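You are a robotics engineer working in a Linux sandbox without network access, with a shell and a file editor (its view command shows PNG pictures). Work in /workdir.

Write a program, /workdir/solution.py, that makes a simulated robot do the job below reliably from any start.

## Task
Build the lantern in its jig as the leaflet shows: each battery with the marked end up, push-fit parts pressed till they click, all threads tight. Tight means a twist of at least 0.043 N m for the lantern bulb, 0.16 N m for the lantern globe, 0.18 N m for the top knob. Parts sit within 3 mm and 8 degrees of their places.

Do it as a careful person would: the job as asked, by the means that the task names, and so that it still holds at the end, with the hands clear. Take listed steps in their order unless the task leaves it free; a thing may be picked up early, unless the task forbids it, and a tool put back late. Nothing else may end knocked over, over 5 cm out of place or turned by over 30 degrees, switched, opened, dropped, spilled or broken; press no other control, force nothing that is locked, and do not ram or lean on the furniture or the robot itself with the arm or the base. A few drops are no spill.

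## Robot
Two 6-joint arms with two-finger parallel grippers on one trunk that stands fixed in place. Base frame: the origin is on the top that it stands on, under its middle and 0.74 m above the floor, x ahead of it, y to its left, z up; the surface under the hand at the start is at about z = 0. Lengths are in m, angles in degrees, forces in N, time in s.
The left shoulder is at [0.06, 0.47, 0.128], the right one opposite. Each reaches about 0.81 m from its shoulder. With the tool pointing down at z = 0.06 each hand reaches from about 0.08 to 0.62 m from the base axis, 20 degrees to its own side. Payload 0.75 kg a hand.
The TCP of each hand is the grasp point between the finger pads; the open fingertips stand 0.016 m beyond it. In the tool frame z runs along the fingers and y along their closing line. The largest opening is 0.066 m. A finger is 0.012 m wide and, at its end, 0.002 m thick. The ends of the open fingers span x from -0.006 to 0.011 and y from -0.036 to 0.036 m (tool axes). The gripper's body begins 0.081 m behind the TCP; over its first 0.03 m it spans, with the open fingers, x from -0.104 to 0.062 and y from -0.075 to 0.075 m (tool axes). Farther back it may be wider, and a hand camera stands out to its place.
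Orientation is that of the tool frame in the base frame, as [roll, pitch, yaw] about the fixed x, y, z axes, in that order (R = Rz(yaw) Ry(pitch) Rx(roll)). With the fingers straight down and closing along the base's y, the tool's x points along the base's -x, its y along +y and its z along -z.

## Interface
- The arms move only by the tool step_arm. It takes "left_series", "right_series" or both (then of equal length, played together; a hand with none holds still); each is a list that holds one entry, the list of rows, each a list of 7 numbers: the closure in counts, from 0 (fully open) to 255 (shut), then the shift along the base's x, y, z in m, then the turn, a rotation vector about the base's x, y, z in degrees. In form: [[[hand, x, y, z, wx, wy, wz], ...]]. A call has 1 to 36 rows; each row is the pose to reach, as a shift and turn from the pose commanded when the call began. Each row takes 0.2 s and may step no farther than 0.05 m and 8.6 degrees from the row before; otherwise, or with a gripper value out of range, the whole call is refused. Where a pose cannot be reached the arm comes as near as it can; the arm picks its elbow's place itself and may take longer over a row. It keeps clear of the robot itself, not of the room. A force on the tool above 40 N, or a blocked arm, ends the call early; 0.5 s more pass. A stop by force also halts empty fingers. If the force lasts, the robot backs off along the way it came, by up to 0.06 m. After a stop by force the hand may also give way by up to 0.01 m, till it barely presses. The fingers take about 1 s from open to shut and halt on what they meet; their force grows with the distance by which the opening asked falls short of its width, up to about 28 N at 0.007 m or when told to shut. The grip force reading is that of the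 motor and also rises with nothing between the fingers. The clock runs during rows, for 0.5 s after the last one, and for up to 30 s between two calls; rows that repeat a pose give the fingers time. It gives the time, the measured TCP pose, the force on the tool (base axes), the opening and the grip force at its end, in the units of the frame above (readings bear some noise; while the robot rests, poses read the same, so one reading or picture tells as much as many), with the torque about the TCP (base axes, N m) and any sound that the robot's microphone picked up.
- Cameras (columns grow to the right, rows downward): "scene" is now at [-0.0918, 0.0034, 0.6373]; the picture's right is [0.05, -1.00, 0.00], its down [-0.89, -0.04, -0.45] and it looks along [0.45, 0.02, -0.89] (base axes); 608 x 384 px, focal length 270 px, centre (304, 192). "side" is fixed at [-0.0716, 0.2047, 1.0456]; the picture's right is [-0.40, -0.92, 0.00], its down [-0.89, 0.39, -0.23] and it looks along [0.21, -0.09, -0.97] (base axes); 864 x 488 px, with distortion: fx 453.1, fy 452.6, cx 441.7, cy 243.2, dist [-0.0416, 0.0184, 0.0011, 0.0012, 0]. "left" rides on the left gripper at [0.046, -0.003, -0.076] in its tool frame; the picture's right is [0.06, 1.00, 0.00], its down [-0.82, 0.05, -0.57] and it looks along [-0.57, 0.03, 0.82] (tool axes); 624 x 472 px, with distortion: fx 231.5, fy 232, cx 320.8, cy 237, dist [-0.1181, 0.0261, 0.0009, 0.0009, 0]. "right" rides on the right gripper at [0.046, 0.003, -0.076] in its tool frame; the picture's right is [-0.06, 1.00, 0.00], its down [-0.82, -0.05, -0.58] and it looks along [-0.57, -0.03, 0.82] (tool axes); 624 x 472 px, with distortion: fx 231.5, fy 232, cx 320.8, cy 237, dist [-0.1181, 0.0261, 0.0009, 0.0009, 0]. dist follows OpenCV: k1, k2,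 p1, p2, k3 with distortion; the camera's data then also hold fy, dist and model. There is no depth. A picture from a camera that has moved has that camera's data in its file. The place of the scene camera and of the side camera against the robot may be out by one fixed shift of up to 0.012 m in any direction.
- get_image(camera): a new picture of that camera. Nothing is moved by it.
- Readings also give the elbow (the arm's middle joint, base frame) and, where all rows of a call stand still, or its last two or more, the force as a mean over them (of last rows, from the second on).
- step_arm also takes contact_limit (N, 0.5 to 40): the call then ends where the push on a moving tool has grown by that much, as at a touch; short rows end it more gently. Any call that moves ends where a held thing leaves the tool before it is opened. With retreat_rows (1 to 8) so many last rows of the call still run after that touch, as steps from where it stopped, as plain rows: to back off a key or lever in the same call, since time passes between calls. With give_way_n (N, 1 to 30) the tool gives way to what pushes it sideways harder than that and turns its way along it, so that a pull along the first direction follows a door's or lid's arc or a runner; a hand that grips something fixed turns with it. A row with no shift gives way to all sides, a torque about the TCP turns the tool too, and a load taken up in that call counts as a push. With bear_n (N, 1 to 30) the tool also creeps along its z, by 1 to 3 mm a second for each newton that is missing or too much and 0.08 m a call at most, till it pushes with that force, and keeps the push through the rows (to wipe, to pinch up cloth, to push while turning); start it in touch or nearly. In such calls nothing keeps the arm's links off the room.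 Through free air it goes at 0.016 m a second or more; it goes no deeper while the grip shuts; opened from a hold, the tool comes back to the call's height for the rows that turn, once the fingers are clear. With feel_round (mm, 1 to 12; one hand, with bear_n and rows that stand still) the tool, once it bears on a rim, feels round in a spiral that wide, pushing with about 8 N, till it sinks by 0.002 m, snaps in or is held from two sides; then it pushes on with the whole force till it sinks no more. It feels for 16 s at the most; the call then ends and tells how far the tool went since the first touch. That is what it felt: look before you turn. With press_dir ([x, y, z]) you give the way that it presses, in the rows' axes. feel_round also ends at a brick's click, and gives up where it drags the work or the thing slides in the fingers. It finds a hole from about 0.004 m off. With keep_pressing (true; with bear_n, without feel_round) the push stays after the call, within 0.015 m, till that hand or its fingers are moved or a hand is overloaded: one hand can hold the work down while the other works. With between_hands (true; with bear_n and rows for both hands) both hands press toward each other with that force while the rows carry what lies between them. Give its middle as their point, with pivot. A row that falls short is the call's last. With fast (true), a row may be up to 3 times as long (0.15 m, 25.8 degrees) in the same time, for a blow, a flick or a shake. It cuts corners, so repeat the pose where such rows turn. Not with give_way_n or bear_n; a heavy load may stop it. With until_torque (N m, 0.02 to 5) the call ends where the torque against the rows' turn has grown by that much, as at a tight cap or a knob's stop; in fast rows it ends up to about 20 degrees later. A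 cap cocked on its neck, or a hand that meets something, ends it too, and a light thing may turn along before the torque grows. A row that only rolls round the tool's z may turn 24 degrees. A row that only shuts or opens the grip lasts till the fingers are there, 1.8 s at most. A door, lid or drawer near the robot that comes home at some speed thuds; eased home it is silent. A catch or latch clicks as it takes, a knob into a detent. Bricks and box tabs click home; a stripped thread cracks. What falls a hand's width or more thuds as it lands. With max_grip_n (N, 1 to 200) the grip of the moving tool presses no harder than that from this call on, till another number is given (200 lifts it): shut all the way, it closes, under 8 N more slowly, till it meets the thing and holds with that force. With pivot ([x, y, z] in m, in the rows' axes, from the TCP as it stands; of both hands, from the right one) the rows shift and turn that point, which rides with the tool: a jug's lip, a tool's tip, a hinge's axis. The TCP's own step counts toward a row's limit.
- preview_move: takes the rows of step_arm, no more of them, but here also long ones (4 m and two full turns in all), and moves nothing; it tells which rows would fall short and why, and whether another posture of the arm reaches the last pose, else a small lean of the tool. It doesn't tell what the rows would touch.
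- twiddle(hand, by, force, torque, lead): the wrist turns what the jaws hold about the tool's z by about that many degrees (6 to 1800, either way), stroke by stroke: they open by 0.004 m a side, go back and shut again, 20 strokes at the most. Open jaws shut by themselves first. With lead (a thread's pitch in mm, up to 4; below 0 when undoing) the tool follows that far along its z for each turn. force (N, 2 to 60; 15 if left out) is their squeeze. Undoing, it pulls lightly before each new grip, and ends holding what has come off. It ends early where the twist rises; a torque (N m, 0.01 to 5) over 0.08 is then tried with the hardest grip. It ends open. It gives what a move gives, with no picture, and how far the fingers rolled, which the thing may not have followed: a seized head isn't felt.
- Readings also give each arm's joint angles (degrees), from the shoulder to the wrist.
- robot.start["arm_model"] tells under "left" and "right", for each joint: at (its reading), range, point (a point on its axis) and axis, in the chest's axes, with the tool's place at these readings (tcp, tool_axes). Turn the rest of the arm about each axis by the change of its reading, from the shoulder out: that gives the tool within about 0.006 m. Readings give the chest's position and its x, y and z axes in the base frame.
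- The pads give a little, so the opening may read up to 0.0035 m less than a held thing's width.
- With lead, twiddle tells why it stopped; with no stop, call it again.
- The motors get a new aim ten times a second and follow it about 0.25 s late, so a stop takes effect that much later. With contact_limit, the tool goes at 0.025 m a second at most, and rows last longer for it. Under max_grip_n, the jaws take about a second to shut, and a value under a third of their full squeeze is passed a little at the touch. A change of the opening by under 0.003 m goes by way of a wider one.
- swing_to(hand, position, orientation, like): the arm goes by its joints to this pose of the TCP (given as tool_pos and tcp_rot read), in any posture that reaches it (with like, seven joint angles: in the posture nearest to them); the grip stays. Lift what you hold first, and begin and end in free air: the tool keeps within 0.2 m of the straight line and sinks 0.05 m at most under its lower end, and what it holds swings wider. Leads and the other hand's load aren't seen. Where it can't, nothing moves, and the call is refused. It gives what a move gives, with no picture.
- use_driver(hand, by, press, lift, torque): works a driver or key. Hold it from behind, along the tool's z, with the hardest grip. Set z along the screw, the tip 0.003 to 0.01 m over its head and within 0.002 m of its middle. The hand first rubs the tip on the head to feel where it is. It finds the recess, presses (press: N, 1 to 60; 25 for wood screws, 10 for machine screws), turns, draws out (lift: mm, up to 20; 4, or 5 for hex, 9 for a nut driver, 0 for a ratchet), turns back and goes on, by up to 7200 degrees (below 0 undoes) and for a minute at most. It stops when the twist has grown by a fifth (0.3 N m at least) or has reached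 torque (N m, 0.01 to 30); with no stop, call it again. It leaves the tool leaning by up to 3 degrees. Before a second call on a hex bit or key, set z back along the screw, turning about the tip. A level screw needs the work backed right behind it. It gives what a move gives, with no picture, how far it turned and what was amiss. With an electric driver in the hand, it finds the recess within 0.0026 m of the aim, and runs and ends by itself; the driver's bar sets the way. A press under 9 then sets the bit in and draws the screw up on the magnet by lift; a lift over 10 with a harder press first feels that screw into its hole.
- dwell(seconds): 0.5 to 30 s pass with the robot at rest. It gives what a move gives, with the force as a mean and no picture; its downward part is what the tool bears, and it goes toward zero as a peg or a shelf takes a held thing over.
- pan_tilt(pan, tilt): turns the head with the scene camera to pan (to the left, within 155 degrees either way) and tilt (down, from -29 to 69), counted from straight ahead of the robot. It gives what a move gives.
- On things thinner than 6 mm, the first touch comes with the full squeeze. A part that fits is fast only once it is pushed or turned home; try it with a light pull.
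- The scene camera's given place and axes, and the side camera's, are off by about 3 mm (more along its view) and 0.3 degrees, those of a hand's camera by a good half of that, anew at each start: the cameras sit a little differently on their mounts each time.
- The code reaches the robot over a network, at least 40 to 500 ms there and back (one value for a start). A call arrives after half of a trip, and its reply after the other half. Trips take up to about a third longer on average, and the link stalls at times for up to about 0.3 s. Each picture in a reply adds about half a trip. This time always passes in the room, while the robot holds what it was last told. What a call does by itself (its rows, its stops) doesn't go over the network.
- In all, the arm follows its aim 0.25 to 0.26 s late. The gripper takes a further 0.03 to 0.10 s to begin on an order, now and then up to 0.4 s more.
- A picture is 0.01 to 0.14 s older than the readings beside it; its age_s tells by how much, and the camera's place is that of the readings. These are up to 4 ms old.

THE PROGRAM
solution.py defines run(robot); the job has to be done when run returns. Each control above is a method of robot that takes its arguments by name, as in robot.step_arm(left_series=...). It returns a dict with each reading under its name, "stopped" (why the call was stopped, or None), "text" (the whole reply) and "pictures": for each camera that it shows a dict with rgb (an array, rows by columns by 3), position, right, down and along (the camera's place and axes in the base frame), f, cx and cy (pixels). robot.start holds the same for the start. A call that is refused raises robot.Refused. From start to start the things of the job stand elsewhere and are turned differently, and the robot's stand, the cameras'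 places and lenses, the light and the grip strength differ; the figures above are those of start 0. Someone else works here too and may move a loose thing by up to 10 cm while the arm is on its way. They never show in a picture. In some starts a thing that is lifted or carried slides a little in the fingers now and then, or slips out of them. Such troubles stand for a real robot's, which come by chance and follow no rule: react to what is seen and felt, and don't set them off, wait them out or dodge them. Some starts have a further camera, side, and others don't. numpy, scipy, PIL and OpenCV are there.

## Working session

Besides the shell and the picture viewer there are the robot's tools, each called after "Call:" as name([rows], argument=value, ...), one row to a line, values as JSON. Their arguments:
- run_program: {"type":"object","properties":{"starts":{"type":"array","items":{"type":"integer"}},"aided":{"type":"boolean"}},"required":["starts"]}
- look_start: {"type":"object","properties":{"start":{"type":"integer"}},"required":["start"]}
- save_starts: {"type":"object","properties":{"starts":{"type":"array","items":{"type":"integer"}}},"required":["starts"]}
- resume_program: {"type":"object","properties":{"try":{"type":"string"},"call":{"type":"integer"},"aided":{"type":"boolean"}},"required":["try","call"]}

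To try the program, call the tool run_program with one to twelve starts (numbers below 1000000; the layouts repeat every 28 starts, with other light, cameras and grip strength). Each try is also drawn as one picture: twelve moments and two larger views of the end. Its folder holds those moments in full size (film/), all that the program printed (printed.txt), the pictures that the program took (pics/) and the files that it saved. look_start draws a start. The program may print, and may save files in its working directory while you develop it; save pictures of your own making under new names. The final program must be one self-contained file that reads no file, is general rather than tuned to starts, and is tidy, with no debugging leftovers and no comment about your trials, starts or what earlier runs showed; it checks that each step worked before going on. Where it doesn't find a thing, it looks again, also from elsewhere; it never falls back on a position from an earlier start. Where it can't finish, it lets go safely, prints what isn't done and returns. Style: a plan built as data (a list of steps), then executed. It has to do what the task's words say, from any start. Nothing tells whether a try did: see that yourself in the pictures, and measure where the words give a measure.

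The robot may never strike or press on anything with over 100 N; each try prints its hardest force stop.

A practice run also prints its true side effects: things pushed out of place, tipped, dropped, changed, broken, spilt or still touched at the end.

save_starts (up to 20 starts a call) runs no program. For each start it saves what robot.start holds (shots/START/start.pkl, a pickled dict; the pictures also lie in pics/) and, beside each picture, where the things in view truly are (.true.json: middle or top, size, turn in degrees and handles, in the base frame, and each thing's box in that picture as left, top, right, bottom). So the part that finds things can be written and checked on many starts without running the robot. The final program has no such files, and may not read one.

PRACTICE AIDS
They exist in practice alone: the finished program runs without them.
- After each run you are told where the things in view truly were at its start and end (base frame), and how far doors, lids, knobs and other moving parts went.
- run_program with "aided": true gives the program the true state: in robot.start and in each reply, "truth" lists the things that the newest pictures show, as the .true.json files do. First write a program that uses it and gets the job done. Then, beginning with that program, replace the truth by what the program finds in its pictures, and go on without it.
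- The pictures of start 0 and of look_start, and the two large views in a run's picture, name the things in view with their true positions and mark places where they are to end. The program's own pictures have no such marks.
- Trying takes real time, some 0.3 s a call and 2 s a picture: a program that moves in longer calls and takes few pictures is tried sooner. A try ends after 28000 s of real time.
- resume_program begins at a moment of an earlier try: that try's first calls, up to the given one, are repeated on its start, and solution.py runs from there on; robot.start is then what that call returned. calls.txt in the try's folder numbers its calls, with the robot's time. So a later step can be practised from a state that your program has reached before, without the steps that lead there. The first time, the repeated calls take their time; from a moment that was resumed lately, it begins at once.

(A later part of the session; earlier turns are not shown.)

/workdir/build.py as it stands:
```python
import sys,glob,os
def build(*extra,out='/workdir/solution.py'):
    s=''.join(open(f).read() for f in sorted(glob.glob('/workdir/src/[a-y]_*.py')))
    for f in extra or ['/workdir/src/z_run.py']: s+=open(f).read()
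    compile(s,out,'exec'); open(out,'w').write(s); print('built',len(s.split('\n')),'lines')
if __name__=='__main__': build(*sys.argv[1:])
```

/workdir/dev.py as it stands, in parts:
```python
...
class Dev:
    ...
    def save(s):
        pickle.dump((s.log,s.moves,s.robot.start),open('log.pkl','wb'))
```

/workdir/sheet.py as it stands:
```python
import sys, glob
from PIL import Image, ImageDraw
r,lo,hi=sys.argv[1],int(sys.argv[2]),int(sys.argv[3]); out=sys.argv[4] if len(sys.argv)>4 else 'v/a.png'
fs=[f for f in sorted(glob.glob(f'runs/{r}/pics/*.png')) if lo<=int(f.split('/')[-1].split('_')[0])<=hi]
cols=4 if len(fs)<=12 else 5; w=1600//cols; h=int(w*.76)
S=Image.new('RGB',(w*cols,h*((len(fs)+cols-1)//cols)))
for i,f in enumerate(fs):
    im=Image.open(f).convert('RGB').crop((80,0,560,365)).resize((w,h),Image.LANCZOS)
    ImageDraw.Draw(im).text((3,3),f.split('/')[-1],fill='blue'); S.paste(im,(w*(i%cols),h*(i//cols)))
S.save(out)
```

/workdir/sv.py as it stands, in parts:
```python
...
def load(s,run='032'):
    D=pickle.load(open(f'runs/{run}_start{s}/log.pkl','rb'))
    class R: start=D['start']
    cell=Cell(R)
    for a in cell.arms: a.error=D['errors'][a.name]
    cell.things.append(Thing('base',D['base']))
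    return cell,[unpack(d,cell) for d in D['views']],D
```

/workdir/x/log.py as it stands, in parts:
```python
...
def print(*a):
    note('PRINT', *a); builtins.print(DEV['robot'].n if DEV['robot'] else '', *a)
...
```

```bash
cd /workdir && cat src/f_arm.py
```

```text
# ---------------------------------------------------------------- the arms

UPPER, FORE, HAND, BEND = 0.30585, 0.3, 0.1998, 0.1959
JOINT_LOW = np.radians([-172, -100, 22, -170, 8, -171])
JOINT_HIGH = np.radians([172, 67, 172, 170, 118, 171])
FRICTION, FRICTION_PER_REACH = np.radians([0.13, 0.1, 0.46, 0.13, 0.19, 0.15]), np.radians([0, 2.25, 0, 0, 0, 0])
FULL_OPENING = 0.066
DOWN = np.diag([-1.0, 1.0, -1.0])


class Trouble(Exception):
    """Something did not work out."""


class Failure(Exception):
    """The job cannot go on."""


class Short(Trouble):
    """A move fell short of its aim."""


class Slip(Trouble):
    """What the hand held has left its place in it."""


def insisting(move):
    """Lets a move that falls short begin anew, from where the arm has got to."""
    def repeated(*args, **options):
        for _ in range(2):
            with suppress(Short):
                return move(*args, **options)
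        return move(*args, **options)
    return repeated


def tool_down(yaw=0.0, lean=0.0, roll=0.0):
    """Fingers down, the hand's camera looking toward yaw; lean swings the fingers that way too."""
    return about(Z, yaw) @ about(Y, -lean) @ about(X, roll) @ DOWN


def spin(axis, angles):
    out = np.zeros(np.shape(angles) + (3, 3))
    a, b = (axis + 1) % 3, (axis + 2) % 3
    out[..., axis, axis] = 1
    out[..., a, a] = out[..., b, b] = np.cos(angles)
    out[..., b, a], out[..., a, b] = np.sin(angles), -np.sin(angles)
    return out


class Linkage:
    """The geometry of one arm. Joint angles are in radians, without the dummy third joint."""

    def __init__(self, start, name):
        model = start['arm_model'][name]
        self.shoulder = np.round(start['chest position'], 3) + model['point'][1]
        self.sense = np.sign(model['axis'][0][2])

    def chain(self, q):
        """Elbow, wrist, tool pose and forearm rotation, for one posture or an array of them."""
        waist = spin(2, self.sense * q[..., 0])
        elbow = self.shoulder + UPPER * (waist @ spin(1, q[..., 1] + BEND))[..., 2]
        fore = waist @ spin(1, q[..., 1] + q[..., 2]) @ spin(2, self.sense * q[..., 3])
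        wrist = elbow + FORE * fore[..., 2]
        tool = np.zeros(q.shape[:-1] + (4, 4))
        tool[..., :3, :3] = fore @ spin(1, q[..., 4]) @ spin(2, self.sense * q[..., 5])
        tool[..., :3, 3], tool[..., 3, 3] = wrist + HAND * tool[..., :3, 2], 1
        return elbow, wrist, tool, fore

    def tool(self, q):
        return self.chain(q)[2]

    def joints(self, tool, near=None):
        """The posture for a tool pose, or None if it is too far away."""
        x, y, z = tool[:3, 3] - HAND * tool[:3, 2] - self.shoulder
        reach = np.linalg.norm([x, y, z])
        if not 0.1 < reach < UPPER + FORE - 1e-4:
            return None
        fold = np.arccos((reach ** 2 - UPPER ** 2 - FORE ** 2) / (2 * UPPER * FORE))
        lift = np.arctan2(np.hypot(x, y), z) - np.arctan2(FORE * np.sin(fold), UPPER + FORE * np.cos(fold))
        waist = np.arctan2(y, x)
        rot = (spin(2, waist) @ spin(1, lift + fold)).T @ tool[:3, :3]
        q = np.array([waist, lift - BEND, fold + BEND, np.arctan2(rot[1, 2], rot[0, 2]),
                      np.arccos(np.clip(rot[2, 2], -1, 1)), np.arctan2(rot[2, 1], -rot[2, 0])])
        q[[0, 3, 5]] *= self.sense
        if near is not None:
            q[5] = near[5] + wrap(q[5] - near[5], 2 * np.pi)
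        return q


class Arm:
    """One arm: its calibration, what it reads, and moves that make up for the joints' friction.

    error holds the six joint offsets, the wrist's sag and the step from the camera's given mount to its real one;
    command is the posture that the motors are taken to aim at, trust how well that is known.
    """

    def __init__(self, robot, name):
        self.robot, self.name = robot, name
        self.link = Linkage(robot.start, name)
        self.error = np.r_[np.zeros(6), np.radians(0.3), np.zeros(6)]
        self.held, self.in_hand, self.closure, self.heard = None, pose(), 0, set()
        self.read(robot.start)
        self.mount = inverse(self.link.tool(self.q)) @ View(robot.start['pictures'][name]).where
        self.command, self.trust = self.q.copy(), 0.0
        self.foot, self.wariness = Body([rod(94, 0, 73, 'black')], upright(*self.link.shoulder[:2])), 0.0

    def read(self, reply):
        rot = Rotation.from_euler('xyz', reply[self.name + '_tcp_rot'], degrees=True).as_matrix()
        angles = np.radians(np.delete(reply[self.name + '_joint angles'], 2))
        exact = self.link.joints(pose(reply[self.name + '_tool_pos'], rot), angles)
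        self.q = angles if exact is None or np.abs(exact - angles).max() > 0.05 else exact
        self.width = reply[self.name + '_grip_width']
        self.force = np.array(reply.get(self.name + '_mean force', reply[self.name + '_ft_force']))
        self.twist = reply[self.name + '_moment'][2]
        self.heard |= {sound for sound in ('snap', 'pop') if re.search('heard:.*' + sound, reply['text'])}
        self.reply = reply

    def offsets(self, q, error):
        _, _, tool, fore = self.link.chain(q)
        _, pitch, roll = np.array([-tool[1, 2], tool[0, 2], 0]) @ fore * error[6]
        return error[:6] + (0, 0, 0, self.link.sense * roll, pitch, 0)

    def tool_at(self, q, error=None):
        return self.link.tool(q + self.offsets(q, self.error if error is None else error))

    def camera_at(self, q, error=None):
        error = self.error if error is None else error
        return nudged(self.tool_at(q, error) @ self.mount, error[7:])

    @property
    def tool(self):
        return self.tool_at(self.q)

    def posture(self, tool, near=None, margin=0.0):
        """The joint readings at which the real tool has this pose, or None beyond the joints' range."""
        real = self.link.joints(tool, near)
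        if real is None:
            return None
        q = real - self.offsets(real, self.error)
        low, high = JOINT_LOW + margin, JOINT_HIGH - margin
        if near is not None:
            low, high = np.minimum(low, near - 0.02), np.maximum(high, near + 0.02)
        return q if np.all((q > low) & (q < high)) else None

    def rows(self, commands, closure):
        origin = self.link.tool(self.command)
        return [[closure, *(t[:3, 3] - origin[:3, 3]), *np.degrees(turn_of(t[:3, :3] @ origin[:3, :3].T))]
                for t in self.link.tool(np.array(commands))]

    def friction(self, q):
        """By how much each joint's command has to lead for the joint to move."""
        return FRICTION + FRICTION_PER_REACH * np.linalg.norm((self.link.chain(q)[1] - self.link.shoulder)[:2])

    def send(self, commands, **options):
        """Plays joint commands, one a row; a stop on the way is a trouble."""
        rows = [[float(v) for v in row] for row in self.rows(commands, self.closure)]
        try:
            self.read(self.robot.step_arm(**{self.name + '_series': [rows]}, **options))
        except self.robot.Refused as reason:
            raise Trouble(f'the {self.name} arm refused a move: {reason}')
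        self.command = np.array(commands[-1])
        text, stopped = self.reply['text'], self.reply['stopped']
        if 'commanded pose is now' in text or 'out of reach' in text:
            self.command, self.trust = self.q.copy(), 0.0
            self.wariness += 3 * MM * ("robot's body" in text)
            if 'left the tool' in text:
                raise Slip(f'the {self.name} hand lost its hold')
            if 'bear_n' not in options:
                raise Trouble(f'the {self.name} arm was {stopped}') if stopped else Short(f'the {self.name} arm fell short')

    def follow(self, postures, free=True):
        """Runs through postures on straight lines in joint space; in free air it learns from the miss."""
        def lead(before, goal, at):
            return np.sign(goal - before) * (np.abs(goal - before) > np.radians(0.05)) * self.friction(at)

        start, commands = self.q, [self.command]
        aims = [goal + lead(before, goal, goal) for before, goal in zip([start] + list(postures), postures)]
        if free and np.abs(postures[0] - start).max() > 0.01:
            aims.insert(0, start + lead(start, postures[0], start))
        for aim in aims:
            tools = self.link.tool(np.linspace(commands[-1], aim, 11))
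            steps = np.array([gap(a, b) for a, b in zip(tools, tools[1:])]) * 10
            size = max(np.linalg.norm(steps[:, :3], axis=1).max() / 0.046, np.linalg.norm(steps[:, 3:], axis=1).max() / 0.14)
            commands += list(np.linspace(commands[-1], aim, int(size) + 2)[1:])
        commands += [aims[-1]] * int(np.abs(commands[-1] - commands[-2]).max() > 0.04)
        for i in range(1, len(commands), 30):
            self.send(commands[i:i + 30])
        if free:
            self.trust *= np.exp(-np.abs(self.q - start).max() / 0.5)
            moved = np.abs(postures[-1] - ([start] + list(postures))[-2]) > np.radians(0.05)
            self.command = self.command - moved * (postures[-1] - self.q) / (1.2 + self.trust)
            self.trust = min(self.trust + 1, 2.0)

    @insisting
    def straight(self, tool, free=True):
        """Moves the tool on a straight line."""
        start = self.tool
        way = gap(start, tool)
        count = int(max(np.linalg.norm(way[:3]) / 0.04, np.linalg.norm(way[3:]) / 0.14)) + 1
        postures = [self.posture(nudged(start, way * (i + 1) / count), self.q) for i in range(count)]
        if any(q is None for q in postures):
            raise Trouble(f'the {self.name} arm cannot reach there')
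        self.follow(postures, free)

    def lift(self, height):
        """Raises the tool by so much, or as far as the arm reaches."""
        tools = [shifted(self.tool, Z * height * share) for share in (1, 0.8, 0.6, 0.4, 0.2)]
        tool = next((tool for tool in tools if self.posture(tool, self.q) is not None), self.tool)
        for _ in range(3):
            self.straight(tool)
            if self.miss(tool)[2] < 5 * MM:
                return

    def miss(self, tool, tip=(0, 0, 0)):
        """How far a point that rides with the tool is from where it would be at that pose (base axes)."""
        return apply(tool, tip) - apply(self.tool, tip)

    def settle(self, tool, tip=(0, 0, 0), across=0.7 * MM, height=1.0 * MM, degrees=0.7, tries=6):
        """Nudges the joints till the tip is at its place; tells whether it got there."""
        for attempt in range(tries + 1):
            miss = self.miss(tool, tip)
            lean = np.degrees(np.linalg.norm(gap(self.tool, tool)[3:]))
            if np.linalg.norm(miss[:2]) < across and abs(miss[2]) < height and lean < degrees:
                return True
            if np.linalg.norm(self.force) > 26:
                self.trust = 0.0
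                self.lift(10 * MM)
                raise Trouble(f'the {self.name} hand meets something')
            if attempt < tries:
                self.straight(tool)
        return False

    def aim_fingers(self, width):
        """Sets the opening that the next move asks for; a width of 0 squeezes."""
        self.closure = float(np.clip(255 * (1 - width / FULL_OPENING), 0, 255))

    def grip(self, width, **options):
        """Lets the joints rest and opens or shuts the fingers."""
        self.aim_fingers(width)
        self.send([self.q], **options)

    def holds(self, kind):
        return abs(self.width / MM + 1 - PARTS[kind].width) < 3.5

    def bear(self, newtons, **options):
        """Lets the robot's own control push straight down."""
        self.send([self.command] * 6, bear_n=newtons, press_dir=[0, 0, -1], **options)
        self.trust = 0.0
```

```bash
cd /workdir && python3 - <<'E'
import json,glob
d=json.load(open('shots/22/pics/000_scene.true.json')); print(type(d), list(d)[:5] if isinstance(d,dict) else d[0])
E
python3 sheet.py 050_start3362 556 660; sed -n '555,665p' runs/050_start3362/calls.txt | grep -v step_arm | tr '\n' ';'; ls runs/050_start3362/film; ls runs/049_start2264 runs/047_start*/snap 2>/dev/null | head -20
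```

```text
<class 'dict'> ['time_s', 'things']
563 804.4 s get_image;578 819.1 s get_image;584 825.5 s get_image;597 839.4 s get_image;607 849.8 s get_image;611 856.2 s get_image;621 868.6 s get_image;633 880.4 s get_image;638 887.0 s get_image;647 899.3 s get_image;660 912.0 s get_image;664 917.8 s get_image;00_0s.png
01_38s.png
02_81s.png
03_123s.png
04_214s.png
05_340s.png
06_542s.png
07_745s.png
08_966s.png
09_1129s.png
10_1318s.png
11_1504s.png
runs/047_start28/snap:
0004.pkl
0006.pkl
0008.pkl
0010.pkl
0012.pkl
0014.pkl
0016.pkl
0018.pkl
0021.pkl
0023.pkl
0025.pkl
0027.pkl
0029.pkl
0031.pkl
0033.pkl
0035.pkl
0037.pkl
0040.pkl
0043.pkl
```

View /workdir/v/a.png

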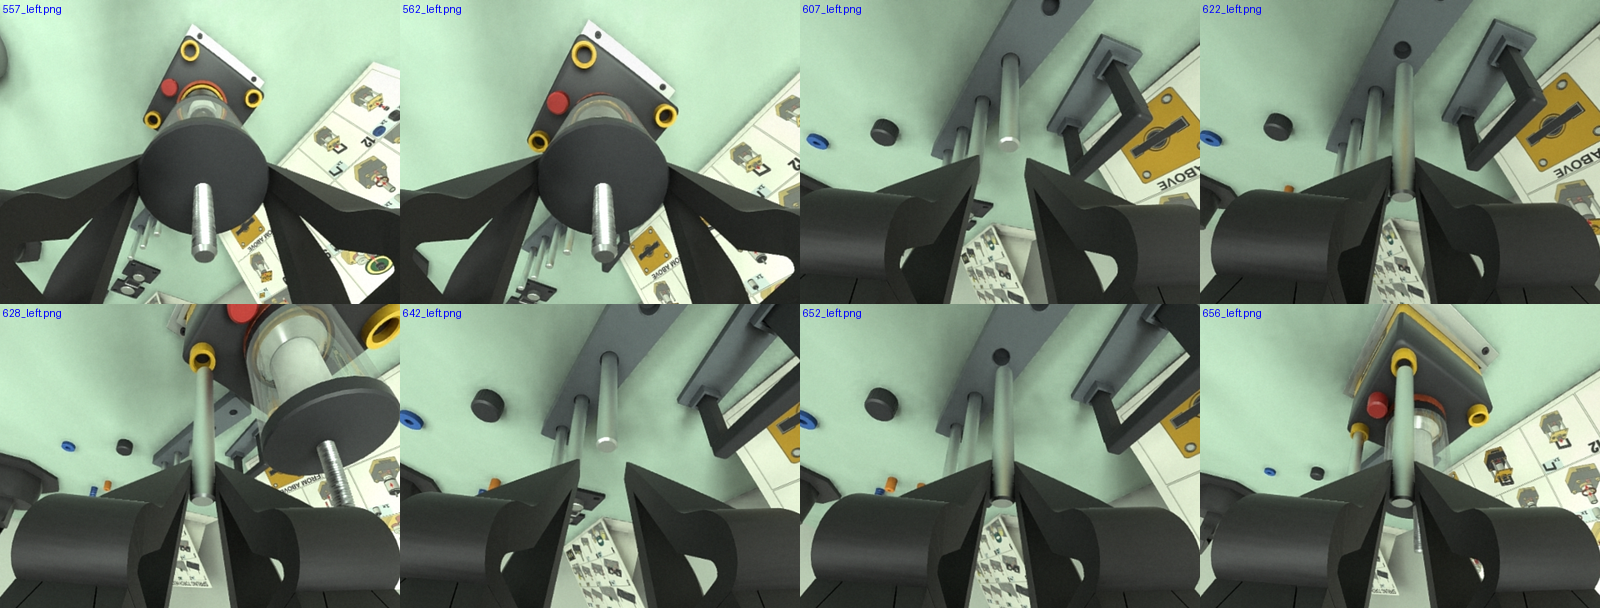

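```bash
cd /workdir && ls runs/050_start3362/pics | grep png | tr '\n' ' ' | cut -c1660-3000; python3 sheet.py 050_start3362 763 900
```

```text
(no output)
```

View /workdir/v/a.png

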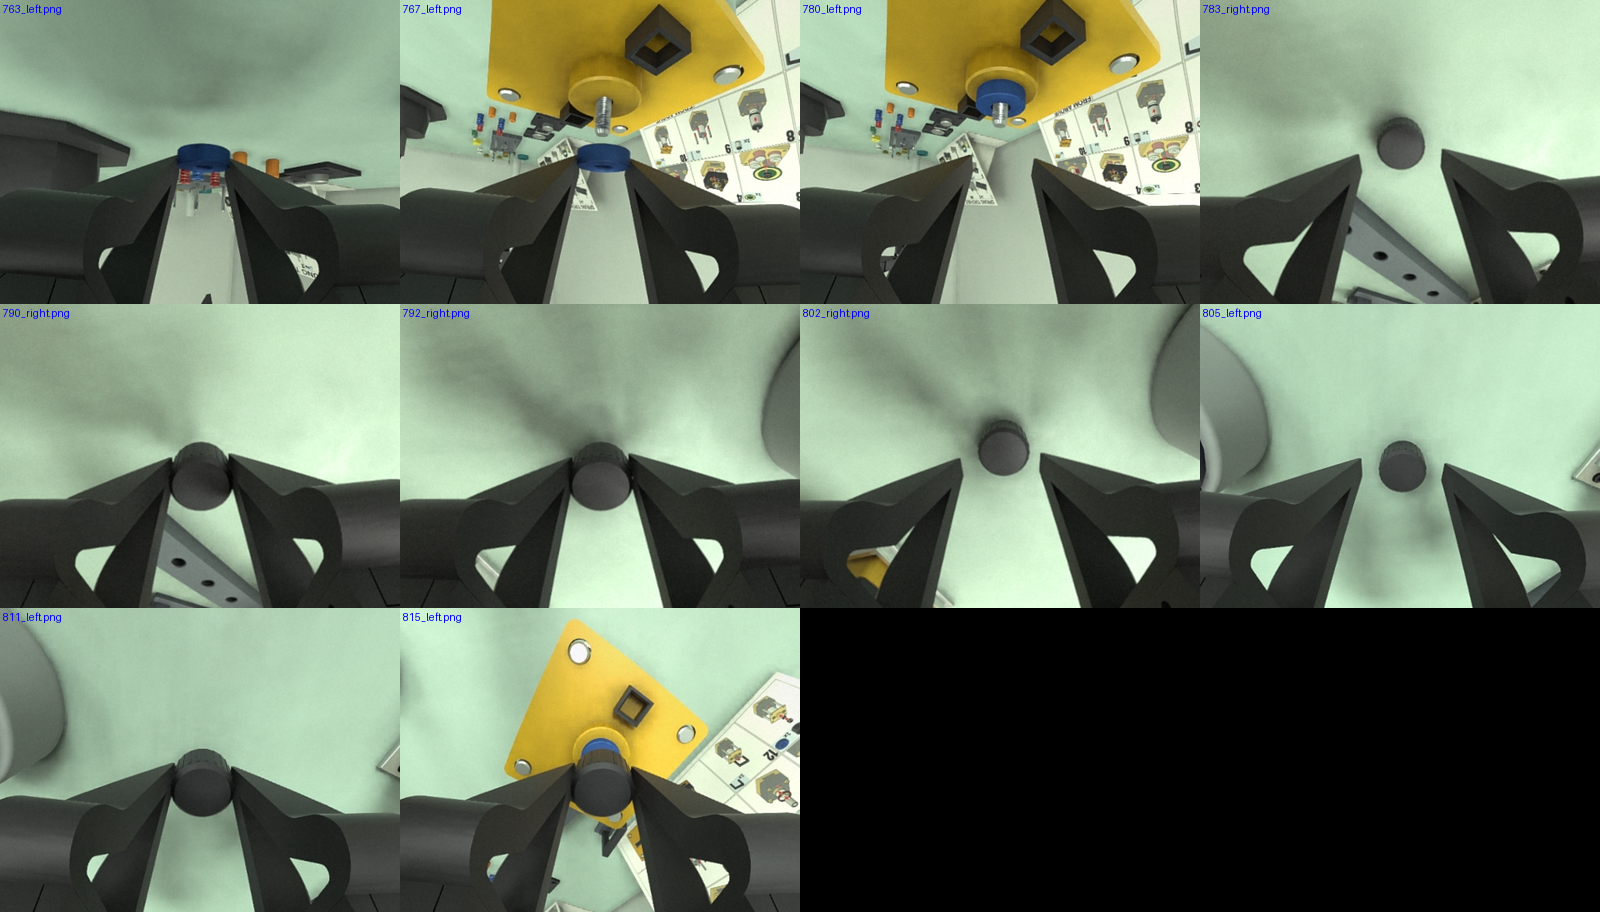

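```bash
cd /workdir && cat src/l_screw.py; grep -n get_image runs/050_start3362/calls.txt | tail -1; n=$(grep -n get_image runs/050_start3362/calls.txt | tail -1 | cut -d: -f1); sed -n "$n,$((n+45))p" runs/050_start3362/calls.txt | tr '\n' ';'; cat runs/050_start3362/pics/815_left.json | head -30 | tr -d '\n ' | cut -c1-600
```

```text
# ---------------------------------------------------------------- threads

class Screwing:
    """Turns a part down its thread by strokes of the wrist, till the twist shows that it is tight."""

    def __init__(self, cell, arm, thing, seat):
        self.cell, self.arm, self.thing, self.seat = cell, arm, thing, seat
        self.part, self.thread = PARTS[thing.kind], THREADS[thing.kind]
        self.turned, self.idle, self.rises, self.tight = 0.0, [0.045], 0, False

    def stroke_left(self):
        return 166 - self.arm.link.sense * np.degrees(self.arm.command[5])

    def roll(self, degrees):
        """Turns the wrist alone; returns the twist beyond that of running free."""
        arm, count = self.arm, int(abs(degrees) / 20) + 1
        step = np.eye(6)[5] * arm.link.sense * np.radians(degrees) / count
        arm.send([arm.command + step * (i + 1) for i in range(count)])
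        return arm.twist - min(np.median(self.idle), 0.07)

    def height(self, further=0.0):
        """How far above its seat the part is, or will be after some more degrees."""
        return self.thread.mouth * max(1 - (self.turned + further) / self.thread.degrees, 0) * MM

    def tool(self, height):
        rot = self.arm.tool[:3, :3]
        return pose(self.seat[:3, 3] + Z * (height + (self.part.tips + 16) * MM), swing(rot[:, 2], -Z) @ rot)

    def begin(self):
        """The first stroke, with the hold that brought the part, if that is true to the axis."""
        arm, degrees = self.arm, min(self.stroke_left(), 270)
        if np.linalg.norm(arm.in_hand[:2, 3]) < 3 * MM and angle_between(arm.in_hand[:3, 2], -Z) < 4:
            arm.straight(shifted(arm.tool, Z * (self.height(degrees) - self.height() - 2.5 * MM)), free=False)
            self.roll(degrees)
            self.turned += degrees

    def regrip(self):
        """Lets go, turns the wrist back, and takes hold on the thread's axis."""
        arm, thing = self.arm, self.thing
        thing.where = shifted(self.seat, Z * self.height())
        arm.grip(opening_for(thing.kind, 8), max_grip_n=200)
        if np.linalg.norm(arm.miss(self.tool(self.height()))) > 0.01:
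            rise = (self.part.top - self.part.tips + 12) * MM
            place = self.tool(self.height() + rise)[:3, 3]
            self.cell.travel(arm, arm.posture(pose(place, tool_down(heading(place - arm.link.shoulder)))))
            arm.settle(self.tool(self.height() + rise - 8 * MM))
        arm.settle(self.tool(self.height() + 0.5 * MM), across=2 * MM, height=4 * MM, degrees=2)
        self.roll(self.stroke_left() - 330)
        arm.settle(self.tool(self.height() + 0.5 * MM), across=0.6 * MM)

    def squeeze(self, newtons, degrees):
        """Shuts the fingers and bears on the part for a turn by so many degrees."""
        arm = self.arm
        arm.grip(0, max_grip_n=newtons)
        if not arm.holds(self.thing.kind):
            arm.grip(0)
        if not arm.holds(self.thing.kind):
            raise Trouble(f'the fingers closed to {arm.width / MM:.0f} mm on the {self.thing.kind}')
        if degrees:
            arm.straight(shifted(arm.tool, Z * (self.height(degrees) - self.height() - 0.5 * MM)), free=False)

    def back_off(self):
        """After a slip, takes the hand up and away, so that the lantern stands by itself."""
        if self.arm.holds(self.thing.kind):
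            self.arm.grip(opening_for(self.thing.kind, 4), max_grip_n=200)
        self.arm.lift((self.part.top - self.part.tips + 15) * MM)

    def run_down(self):
        """Turns the part with a light grip till the twist rises or the fingers slide round it; tells whether they did."""
        while self.turned < 1.5 * self.thread.degrees + 720:
            self.regrip()
            self.squeeze(self.thread.squeeze, 330)
            while self.stroke_left() > 5:
                step = min(self.stroke_left(), 112 if self.turned < self.thread.degrees - 210 else 19)
                self.turned += step
                try:
                    twist = self.roll(step)
                except Slip:
                    self.back_off()
                    self.regrip()
                    return True
                if twist > 0.05:
                    return True
                self.idle.append(self.arm.twist)
        return False

    def pull_tight(self):
        """Turns on in small steps with the hardest grip; tells whether the part got tight.

        Short of the thread's full length, a twist has to be higher to count, since it may be mere rubbing.
        """
        twists, margin = [], 0.04 if self.turned > self.thread.degrees - 40 else 0.12
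        if self.stroke_left() < 90:
            self.regrip()
        self.squeeze(200, 0)
        try:
            while self.stroke_left() > 4 and (len(twists) < 8 or max(twists[-8:]) > 0.05):
                self.turned += 4
                twists.append(self.roll(4))
                if twists[-1] > 1.25 * self.thread.torque + margin:
                    return True
        except Slip:
            self.back_off()
        return sum(twist > self.thread.torque + margin / 2 for twist in twists) >= 3

    def finish(self):
        """Tells whether the part got tight; if not, its thread has not taken and it rests on the mouth."""
        while not self.tight and self.run_down():
            self.tight, self.rises = self.pull_tight(), self.rises + 1
        self.arm.grip(opening_for(self.thing.kind, 8), max_grip_n=200)
        if self.rises > 3 and not self.tight:
            raise Trouble('it resists, but the fingers cannot pull it tight')
        self.thing.where = shifted(self.seat, Z * self.thread.mouth * MM * (not self.tight))
        return self.tight
766:766 1046.1 s get_image
766 1046.1 s get_image;767 1047.4 s step_arm;768 1048.4 s step_arm;769 1049.2 s step_arm;770 1050.0 s step_arm;771 1050.8 s step_arm;772 1051.6 s step_arm;773 1052.6 s step_arm;774 1054.8 s step_arm;775 1056.1 s step_arm;776 1061.4 s step_arm;777 1062.6 s step_arm;778 1063.4 s step_arm;779 1064.2 s step_arm;780 1065.0 s step_arm;781 1065.8 s step_arm;782 1067.0 s step_arm;783 1069.4 s step_arm;784 1070.6 s step_arm;785 1071.8 s step_arm;786 1073.0 s step_arm;787 1074.1 s step_arm;788 1075.1 s step_arm;789 1076.2 s step_arm;790 1077.7 s step_arm;791 1078.5 s step_arm;792 1080.3 s step_arm;793 1082.2 s step_arm;794 1084.0 s step_arm;795 1084.8 s step_arm;796 1088.8 s step_arm;797 1089.8 s step_arm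;798 1090.8 s step_arm;799 1092.0 s step_arm;800 1093.0 s step_arm;801 1093.8 s step_arm;802 1094.7 s step_arm;803 1096.0 s step_arm;804 1097.2 s step_arm;805 1098.5 s step_arm;806 1103.8 s step_arm;807 1105.0 s step_arm;808 1106.0 s step_arm;809 1107.0 s step_arm;810 1107.8 s step_arm;811 1108.6 s step_arm;{"position":[0.3162,0.1508,0.3302],"right":[0.8172,0.5742,0.0508],"down":[0.4436,-0.6827,0.5808],"along":[0.3682,-0.452,-0.8124],"f":231.5,"cx":320.8,"cy":237.0,"fy":232.0,"dist":[-0.1181,0.0261,0.0009,0.0009,0],"model":"radial","age_s":0.107}
```

```bash
cd /workdir && cat x/log.py | head -120; cat mk.sh; ls runs/049_start2264; grep -n -i "knob" runs/049_start2264/log.txt | head
```

```text
# ================================================================ dev harness
import pickle, time, io, os, glob, traceback, builtins
np.set_printoptions(precision=1, suppress=True, linewidth=220)
DEV = dict(fitter=None, robot=None, step=0, log=None, fits=[], t0=time.time())
def note(*a):
    r = DEV['robot']
    if DEV['log'] is None: DEV['log'] = open('log.txt', 'w', buffering=1) if r and not getattr(r, 'offline', 0) else __import__('sys').stdout
    builtins.print('%4d' % (r.n if r else 0), *a, file=DEV['log'])
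def print(*a):
    note('PRINT', *a); builtins.print(DEV['robot'].n if DEV['robot'] else '', *a)
class Proxy:
    offline = 0
    def __init__(s, robot, n=0): s.robot, s.n, s.start, s.Refused, s.clock, s.truth = robot, n, robot.start, robot.Refused, 0, None
    def __getattr__(s, name):
        def call(**kw):
            r = getattr(s.robot, name)(**kw); s.n += 1; s.clock = r.get('clock', s.clock)
            if name != 'get_image':
                extra = [l for l in r['text'].split('\n') if l and not l.startswith(('clock', 'left_', 'right_', 'chest', 'head', 'left joints', 'right joints', 'stops so far'))]
                if extra: note('   >>', ' | '.join(extra)[:260])
            elif 'truth' in r:
                tr = r['truth']; s.truth = tr['things'] if isinstance(tr, dict) else tr
            return r
        return call
class Pk(pickle.Pickler):
    def persistent_id(s, o):
        if isinstance(o, Proxy): return ('robot',)
        if isinstance(o, type) and globals().get(o.__name__) is o and o.__module__ not in ('collections', 'builtins'): return ('cls', o.__name__)
        if isinstance(o, Prism):
            for k, v in SHAPES.items():
                for i, x in enumerate(v):
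                    if x is o: return ('solid', k, i)
class Unpk(pickle.Unpickler):
    def persistent_load(s, p):
        if p[0] == 'solid': return SHAPES[p[1]][min(p[2], len(SHAPES[p[1]]) - 1)]
        return DEV['robot'] if p[0] == 'robot' else globals()[p[1]]
def snapshot(name):
    if getattr(DEV['robot'], 'offline', 0): return
    os.makedirs('snap', exist_ok=True); r = DEV['robot']
    with open('snap/%s.pkl' % name, 'wb') as f: Pk(f).dump(dict(fitter=DEV['fitter'], n=r.n, step=DEV['step'], truth=r.truth, fits=DEV['fits']))
def restore(path):
    st = Unpk(open(path, 'rb')).load(); DEV.update(fitter=st['fitter'], step=st['step']); DEV['robot'].n = st['n']
    for t in st['fitter'].cell.things + st['fitter'].scout.missing:
        t.solids = list(SHAPES[t.kind]); t.__dict__.pop('extent', None); t.__dict__.setdefault('elusive', False); t.__dict__.setdefault('misses', 0); t.__dict__.setdefault('poles_known', False)
        t.where = pose(t.where[:3, 3], Rotation.from_matrix(t.where[:3, :3]).as_matrix())
    st['fitter'].scout.__dict__.setdefault('mistakes', [])
    if st['fitter'].leg: st['fitter'].leg.__dict__.setdefault('bumped', False)
    return st
def hook(cls, name, after=None, before=None):
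    f = getattr(cls, name)
    def g(self, *a, **k):
        pre = before(self, *a, **k) if before else None; c0 = time.process_time()
        out = f(self, *a, **k); DEV['cpu'] = time.process_time() - c0
        if after: after(self, out, pre, *a, **k)
        return out
    setattr(cls, name, g)
LAST = []
def _fit(self, out, pre, body, views, *a, **k):
    self.first = body.where.copy(); LAST.append(self); del LAST[:-12]
hook(Fit, '__init__', _fit)
def fs(f, rot=None):
    rot = f.first[:3, :3] if rot is None else rot
    return '%s%s a%.2f/%d' % (rot @ f.step[:3] / MM, np.degrees(rot @ f.step[3:]), f.agreement, f.count)
def clr(self, *a, **k): LAST.clear()
def xyz(w): return '%s t%.0f y%.0f' % (np.round(w[:3, 3] / MM), angle_between(w[:3, 2], Z), heading(w[:3, 0] if abs(w[2, 2]) > .7 else w[:3, 2]))
hook(Cell, 'look', lambda s, v, p, arm: snapshot('%04d' % DEV['robot'].n))
hook(Calibration, 'add', lambda s, ok, p, v: note('cal', v.arm.name, ok, fs(LAST[-1]), np.round(getattr(s, 'misfits', [0])[-1], 1)))
hook(Scout, 'calibrate', lambda s, o, p, b: note('errors', *[(np.degrees(a.error[:7]), a.error[7:10] / MM) for a in s.cell.arms], xyz(b.where)))
hook(Scout, 'look_at', lambda s, v, p, pt: note('look_at', pt / MM, v and v.arm.name))
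hook(Scout, 'best_pose', lambda s, w, p, t, *a, **k: note('best', t.kind, w[1] and xyz(w[1].where), '%.2f' % w[0], 'cpu %.0f' % DEV['cpu']))
hook(Scout, 'find_again', None, lambda s, things, near, *a, **k: note('FIND', [t.kind for t in things], near / MM))
hook(Scout, 'sighted', lambda s, w, p, t, *a, **k: note(' sighted', t[0].kind, w, *map(fs, LAST)), clr)
hook(Scout, 'read_poles', lambda s, w, p, t, w0, v: t.kind == 'battery' and note(' poles', 'SWAPPED' * (w is not w0), 'known' if t.poles_known else '?', *['a%.2f' % f.agreement for f in LAST[-2:]]))
hook(Scout, 'displaced', lambda s, g, p, v, n: (g or LAST) and note(' displaced', [t.kind for t in g], *[xyz(f.first) + fs(f) for f in LAST]), clr)
hook(Scout, 'track', lambda s, w, p, h, v: note(' ' + h.kind, fs(LAST[-1]), 'seen', (w - h.where)[:3, 3] / MM))
hook(Leg, 'head_for', lambda s, w, p, pl, ih: s.tried and note('REFUGE', xyz(pl.where)))
hook(Leg, 'lower_to_table', lambda s, w, p: note('LAID DOWN'))
def _leg(s, o, p, st):
    if not o: return note('NO ROUTE', [xyz(t.where) for t in s.loose(st)])
    g = s.leg.grasp; note('LEG', st.kind, g.arm.name, 'hold', g.number, 'lean', g.hold.lean, 'cost %.1f' % g.cost, xyz(g.source.where), '->', 'SEAT' if g.last else xyz(g.target.where), 'cpu %.0f' % DEV['cpu'])
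hook(Fitter, 'choose', _leg)
hook(Fitter, 'way_out', lambda s, g, p, st: note('WAY OUT', g and (g.thing.kind, g.arm.name, g.grasp.hold.lean, xyz(g.goal)), 'cpu %.0f' % DEV['cpu']))
def _hold(s, v, p):
    d = inverse(s.grasp.hold.in_hand); rel = s.arm.in_hand @ d
    note(' hold', (apply(rel, PAD) - PAD) / MM, np.degrees(turn_of(rel[:3, :3])), 'SLID' * (s.anchor is not p), *['a%.2f/%d' % (f.agreement, f.count) for f in LAST], 'w %.1f' % (s.arm.width / MM))
hook(Leg, 'measure_hold', _hold, lambda s: (LAST.clear(), s.anchor)[1])
def off(s): return (apply(s.arm.tool @ s.arm.in_hand, s.foot) - apply(s.goal, s.foot)) / MM
hook(Leg, 'align', lambda s, o, p, *a, **k: note(' aligned', off(s), 'F', s.arm.force))
TRACE = []
_straight = Arm.straight
def straight(self, tool, free=True):
    _straight(self, tool, free)
    if not free: TRACE.append('%.1f:%.0fN' % (self.miss(tool)[2] / -MM, self.force[2]))
Arm.straight = straight
hook(Leg, 'lower', lambda s, o, p, *a: note(' lower', o, off(s), 'lags', *TRACE, s.arm.heard or ''), lambda s, *a: TRACE.clear())
hook(Fitter, 'confirm', lambda s, o, p, st: note(' confirm', o, *map(fs, LAST[-4:] if st.leeway > 9 else LAST[-1:])))
hook(Fitter, 'press', lambda s, o, p, pt: note(' press', pt / MM))
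TW = []
hook(Screwing, 'roll', lambda s, o, p, d: d > 0 and TW.append('%.0f:%.2f' % (d, o)))
def _tw(s, o, p): note(' screw', s.turned, o, 'idle %.3f' % np.median(s.idle), *TW); TW.clear()
hook(Screwing, 'run_down', _tw); hook(Screwing, 'pull_tight', _tw)
def _step(s, st):
    snapshot('step%02d' % DEV['step']); note('== STEP', DEV['step'], st.kind, 'clock %.0f real %.0f cpu %.0f' % (DEV['robot'].clock, time.time() - DEV['t0'], time.process_time()))
def _done(s, *a): DEV['step'] += 1
hook(Fitter, 'carry_out', _done, _step)
RESUME, UNTIL = globals().get('RESUME'), globals().get('UNTIL', 99)
def run(robot):
    DEV['robot'] = robot = Proxy(robot)
    try:
        if RESUME:
            restore(glob.glob('/workdir/runs/%s/snap/%s.pkl' % RESUME)[0]); fitter = DEV['fitter']
            for a in fitter.cell.arms: c = a.command; a.read(robot.start)
        else:
            DEV['fitter'] = fitter = Fitter(Scout(Cell(robot)))
            fitter.scout.begin(ON_THE_TABLE); note('missing', [t.kind for t in fitter.scout.missing])
        for step in PLAN[DEV['step']:UNTIL]:
            if step.bulky: fitter.make_room(PLAN[DEV['step']:])
            fitter.carry_out(step)
    except (Trouble, Failure) as trouble:
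#!/bin/bash
# mk.sh [UNTIL] [RUN SNAP]  -> dev build
cd /workdir; echo > /tmp/opt.py
[ -n "$1" ] && echo "UNTIL = $1" >> /tmp/opt.py
[ -n "$2" ] && echo "RESUME = ('$2', '$3')" >> /tmp/opt.py
python3 build.py src/z_run.py /tmp/opt.py x/log.py
calls.txt
film
film.png
log.txt
pics
printed.txt
snap
solution.py
39:  64 best knob [ 251. -117.   -0.] t0 y0 0.97 cpu 0
296: 706 == STEP 18 knob clock 1127 real 2013 cpu 165
297: 706 LEG knob right hold 0 lean 0 cost 2.0 [ 251. -117.   -0.] t0 y60 -> [140.   0.   0.] t0 y90 cpu 8
298: 709  sighted knob True [-0.7 -0.3 -0.1][ 0.1 -0.   0. ] a0.92/51
303: 727  sighted knob True [ 0.5 -0.9 -0. ][ 0.1 -0.  -0. ] a0.93/49
304: 727 LEG knob left hold 0 lean 0 cost 1.0 [140.  -1.  -0.] t0 y-75 -> SEAT cpu 0
305: 730  sighted knob True [ 0.4 -0.3 -0. ][-0.1 -0.1 -0. ] a1.00/51
```

```bash
cd /workdir && python3 - <<'E'
import json,glob
for s in (22,25):
    d=json.load(open(f'shots/{s}/pics/000_scene.true.json'))['things']
    print(s,[(t['name'],[round(1000*x) for x in t.get('middle',t.get('top',[0]))],t.get('turn',t.get('turn_deg'))) for t in d if any(k in t['name'] for k in('handle','knob','tub','leaflet','holder','hood'))], list(d[0]))
E
for s in 3376 3377 3379 3381 3360 3367; do python3 - $s <<'E'
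import sys
L=[l.split() for l in open(f'/workdir/runs/050_start{sys.argv[1]}/calls.txt')]
t=[float(l[1]) for l in L]; im=[i for i,l in enumerate(L) if l[3]=='get_image']
i=max(zip(im,im[1:]),key=lambda p:p[1]-p[0])[0]
print(sys.argv[1],' '.join('%.1f'%(t[k+1]-t[k]) for k in range(i,i+26)))
E
done; grep -h -A12 "LEG knob.*SEAT" runs/049_start22{46,47,49,50}/log.txt | grep -E "hold |aligned|lower|screw| base" | cut -c1-200
```

```text
22 [('diffuser tube', [0], None), ('lantern hood', [0], None)] ['name', 'centre', 'size', 'yaw', 'tilt', 'foot_top_z', 'box']
25 [('diffuser tube', [0], None), ('lantern hood', [0], None)] ['name', 'centre', 'size', 'yaw', 'tilt', 'foot_top_z', 'box']
3376 1.5 1.0 0.8 0.9 0.9 2.5 0.9 1.3 1.3 1.3 4.1 1.3 1.1 1.1 1.0 0.8 0.9 1.9 1.9 1.9 1.3 4.2 1.2 0.9 0.9 0.9
3377 1.2 0.7 0.8 0.9 0.8 0.8 0.7 2.4 0.8 1.2 1.2 1.1 4.2 1.2 0.9 1.0 0.9 0.8 1.8 1.7 1.8 0.8 0.9 4.0 0.8 0.8
3379 2.0 1.2 1.1 1.0 1.1 1.2 2.6 1.1 5.7 1.5 1.5 2.6 1.5 1.4 1.5 1.3 1.2 1.4 1.2 1.0 2.1 2.6 2.6 1.0 4.3 1.2
3381 1.6 0.9 1.0 0.9 1.0 2.5 1.5 5.3 1.4 1.1 1.0 0.9 1.3 2.6 1.3 1.4 1.3 1.4 1.1 1.2 0.9 0.9 1.0 1.9 2.0 1.9
3360 1.2 0.9 0.8 0.8 1.0 2.2 0.7 5.5 1.1 0.8 1.2 2.6 1.1 1.2 1.2 0.9 1.0 1.0 1.2 0.8 1.8 2.1 1.7 0.8 1.0 1.1
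3367 1.5 0.9 0.8 0.8 0.8 0.9 0.8 2.4 1.3 1.3 1.2 4.0 1.3 1.2 1.0 1.5 0.8 1.8 1.9 1.9 0.8 5.3 1.2 1.0 0.8 1.3
 802 LEG knob left hold 0 lean 0 cost 1.0 [139.  -0.  -0.] t0 y-89 -> SEAT cpu 0
 811  hold [-0.4 -0.2  1.8] [-0.1  0.5  0.1]  a1.00/34 w 28.2
 817  hold [-0.4 -0.2  1.7] [-0.1  0.5  0.1]  a0.94/34 w 28.2
 817  base [-0.5 -0.2 -0. ][ 0.  -0.   0.1] a0.88/224 seen [-1.5  0.  -0.3]
 819  aligned [-0.4 -0.4 13.6] F [ 4.8 -8.1  3.6]
 822  lower True [0.2 0.7 7.7] lags -0.2:3N 1.7:3N 2.7:2N 
 907  screw 2162.103339822684 True idle 0.050 167:-0.01 112:0.01 112:-0.03 105:-0.02 112:0.04 112:0.04 106:0.00 112:-0.02 112:-0.03 105:-0.01 112:0.00 112:0.02 105:0.04 112:-0.03 112:0.03 105:0.03 112
 911  screw 2174.103339822684 True idle 0.050 4:0.21 4:0.26 4:0.30
 914 LEG handle right hold 4 lean 52 cost 2.2 [ 408. -120.    4.] t0 y5 -> SEAT cpu 0
 786 LEG knob left hold 0 lean 0 cost 1.0 [140.   0.   0.] t0 y-75 -> SEAT cpu 0
 796  hold [ 0.9 -1.1  1.8] [0.1 0.4 0. ]  a0.95/34 w 28.8
 801  hold [ 1.  -1.1  1.5] [0.1 0.4 0. ]  a0.94/34 w 28.8
 801  base [-0.1  0.  -0. ][ 0. -0. -0.] a0.76/236 seen [-0.   0.5 -0.5]
 802  aligned [ 0.2 -0.2 13.5] F [ 6.4 -8.8  4.5]
 805  lower True [0.  0.2 7.8] lags 0.0:4N 1.7:4N 2.8:6N 
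 828  screw 613.4959899153337 True idle 0.025 172:0.03 112:-0.02 112:-0.04 105:0.01 112:0.06
 837  screw 645.4959899153337 False idle 0.025 4:0.01 4:0.01 4:-0.02 4:0.03 4:0.03 4:0.03 4:0.00 4:0.03
 894  screw 2000.9562854589228 True idle 0.030 112:0.03 112:0.01 106:-0.01 112:0.00 112:-0.01 105:0.03 112:0.01 112:-0.01 106:-0.01 112:-0.02 112:-0.01 105:0.02 19:0.00 19:0.06
 907  screw 2048.956285458923 False idle 0.030 4:0.00 4:0.05 4:0.07 4:0.06 4:0.05 4:0.04 4:0.03 4:-0.01 4:0.04 4:0.00 4:0.01 4:0.03
 922  screw 2143.956285458923 True idle 0.030 19:0.00 19:0.04 19:0.02 19:0.05 19:0.07
 932  screw 2179.956285458923 True idle 0.030 4:0.07 4:0.10 4:0.15 4:0.14 4:0.10 4:0.20 4:0.25 4:0.21 4:0.27
 797 LEG knob left hold 0 lean 0 cost 1.0 [139.  -0.   0.] t0 y-90 -> SEAT cpu 0
 807  hold [-0.7 -0.1  0.8] [-0.   0.2 -0.1]  a0.97/32 w 28.1
 813  hold [-0.8 -0.1  0.9] [ 0.   0.  -0.1]  a0.93/32 w 28.1
 813  base [ 0.2 -0.1 -0. ][ 0.  0. -0.] a0.78/222 seen [ 0.5  0.6 -0.1]
 814  aligned [ 0.7  0.2 13.9] F [ 6.2 -7.9  3.7]
 817  lower True [-0.7  0.7  7.2] lags -0.4:4N -0.2:5N 2.3:5N 
 898  screw 2156.9766830452427 True idle 0.035 163:-0.04 112:0.04 112:-0.01 105:-0.03 112:-0.02 112:0.01 105:-0.02 112:-0.01 112:0.02 105:0.01 112:-0.02 112:-0.03 105:-0.01 112:-0.01 112:-0.01 105:0.0
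 902  screw 2168.9766830452427 True idle 0.035 4:0.14 4:0.18 4:0.27
 905 LEG handle right hold 5 lean 60 cost 2.4 [466. -99.   4.] t0 y4 -> SEAT cpu 1
 733 LEG knob left hold 0 lean 0 cost 1.0 [142.  -2.  -0.] t0 y-75 -> SEAT cpu 0
 742  hold [ 0.4 -0.6  0.8] [0.2 0.5 0.1]  a1.00/32 w 28.1
 747  hold [ 0.3 -0.6  0.9] [0.3 0.4 0.1]  a0.97/33 w 28.1
 747  base [ 0.5  0.  -0. ][-0.   0.  -0.1] a0.85/230 seen [-0.9 -0.8 -0.5]
 748  aligned [-0.7  0.1 14. ] F [ 6.9 -8.4  4.6]
 751  lower True [0.1 0.4 7.5] lags 1.4:4N 0.0:4N 2.5:5N 
 823  screw 2149.2672728029183 True idle 0.030 172:-0.02 112:-0.02 112:-0.01 105:0.02 112:0.00 112:-0.01 106:-0.01 112:0.04 112:-0.04 106:0.03 112:0.03 112:-0.01 106:0.05 112:-0.01 112:0.00 106:-0.01 
 834  screw 2173.2672728029183 True idle 0.030 4:0.12 4:0.12 4:0.13 4:0.24 4:0.24 4:0.33
 837 LEG handle right hold 5 lean 60 cost 2.4 [484. -97.   4.] t0 y6 -> SEAT cpu 0
```

```bash
cd /workdir && ls runs/050_start3382/pics | grep png | tail -14 | tr '\n' ' '; echo; ls runs/050_start3385/pics | grep png | tail -50 | tr '\n' ' '; python3 - <<'E'
from PIL import Image, ImageDraw
import glob
fs=sorted(glob.glob('runs/050_start3382/pics/*.png'))[-8:]
g=sorted(glob.glob('runs/050_start3385/pics/*.png'),key=lambda f:int(f.split('/')[-1].split('_')[0]))
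fs+=g[-66:][::4][:17]
cols=5;w=320;h=242
S=Image.new('RGB',(w*cols,h*5))
for i,f in enumerate(fs):
    im=Image.open(f).convert('RGB').resize((w,h),Image.LANCZOS); ImageDraw.Draw(im).text((3,3),f[14:18]+f.split('/')[-1],fill='blue'); S.paste(im,(w*(i%cols),h*(i//cols)))
S.save('v/a.png')
E
```

```text
710_left.png 715_left.png 727_left.png 730_left.png 732_left.png 734_left.png 736_left.png 738_left.png 740_left.png 742_left.png 744_left.png 747_left.png 749_left.png 751_left.png 
523_left.png 529_left.png 541_left.png 543_left.png 551_left.png 553_left.png 559_left.png 621_left.png 633_left.png 637_left.png 651_left.png 663_left.png 669_left.png 681_left.png 695_left.png 701_left.png 717_left.png 727_left.png 734_left.png 747_left.png 756_left.png 759_left.png 770_left.png 772_left.png 783_left.png 787_left.png 796_left.png 808_left.png 810_left.png 819_left.png 825_left.png 933_right.png 944_right.png 946_right.png 953_right.png 957_left.png 960_right.png 964_left.png 967_right.png 970_left.png 973_right.png 976_left.png 979_right.png 981_right.png 985_left.png 987_left.png 990_right.png 993_left.png 996_right.png 999_left.png 
```

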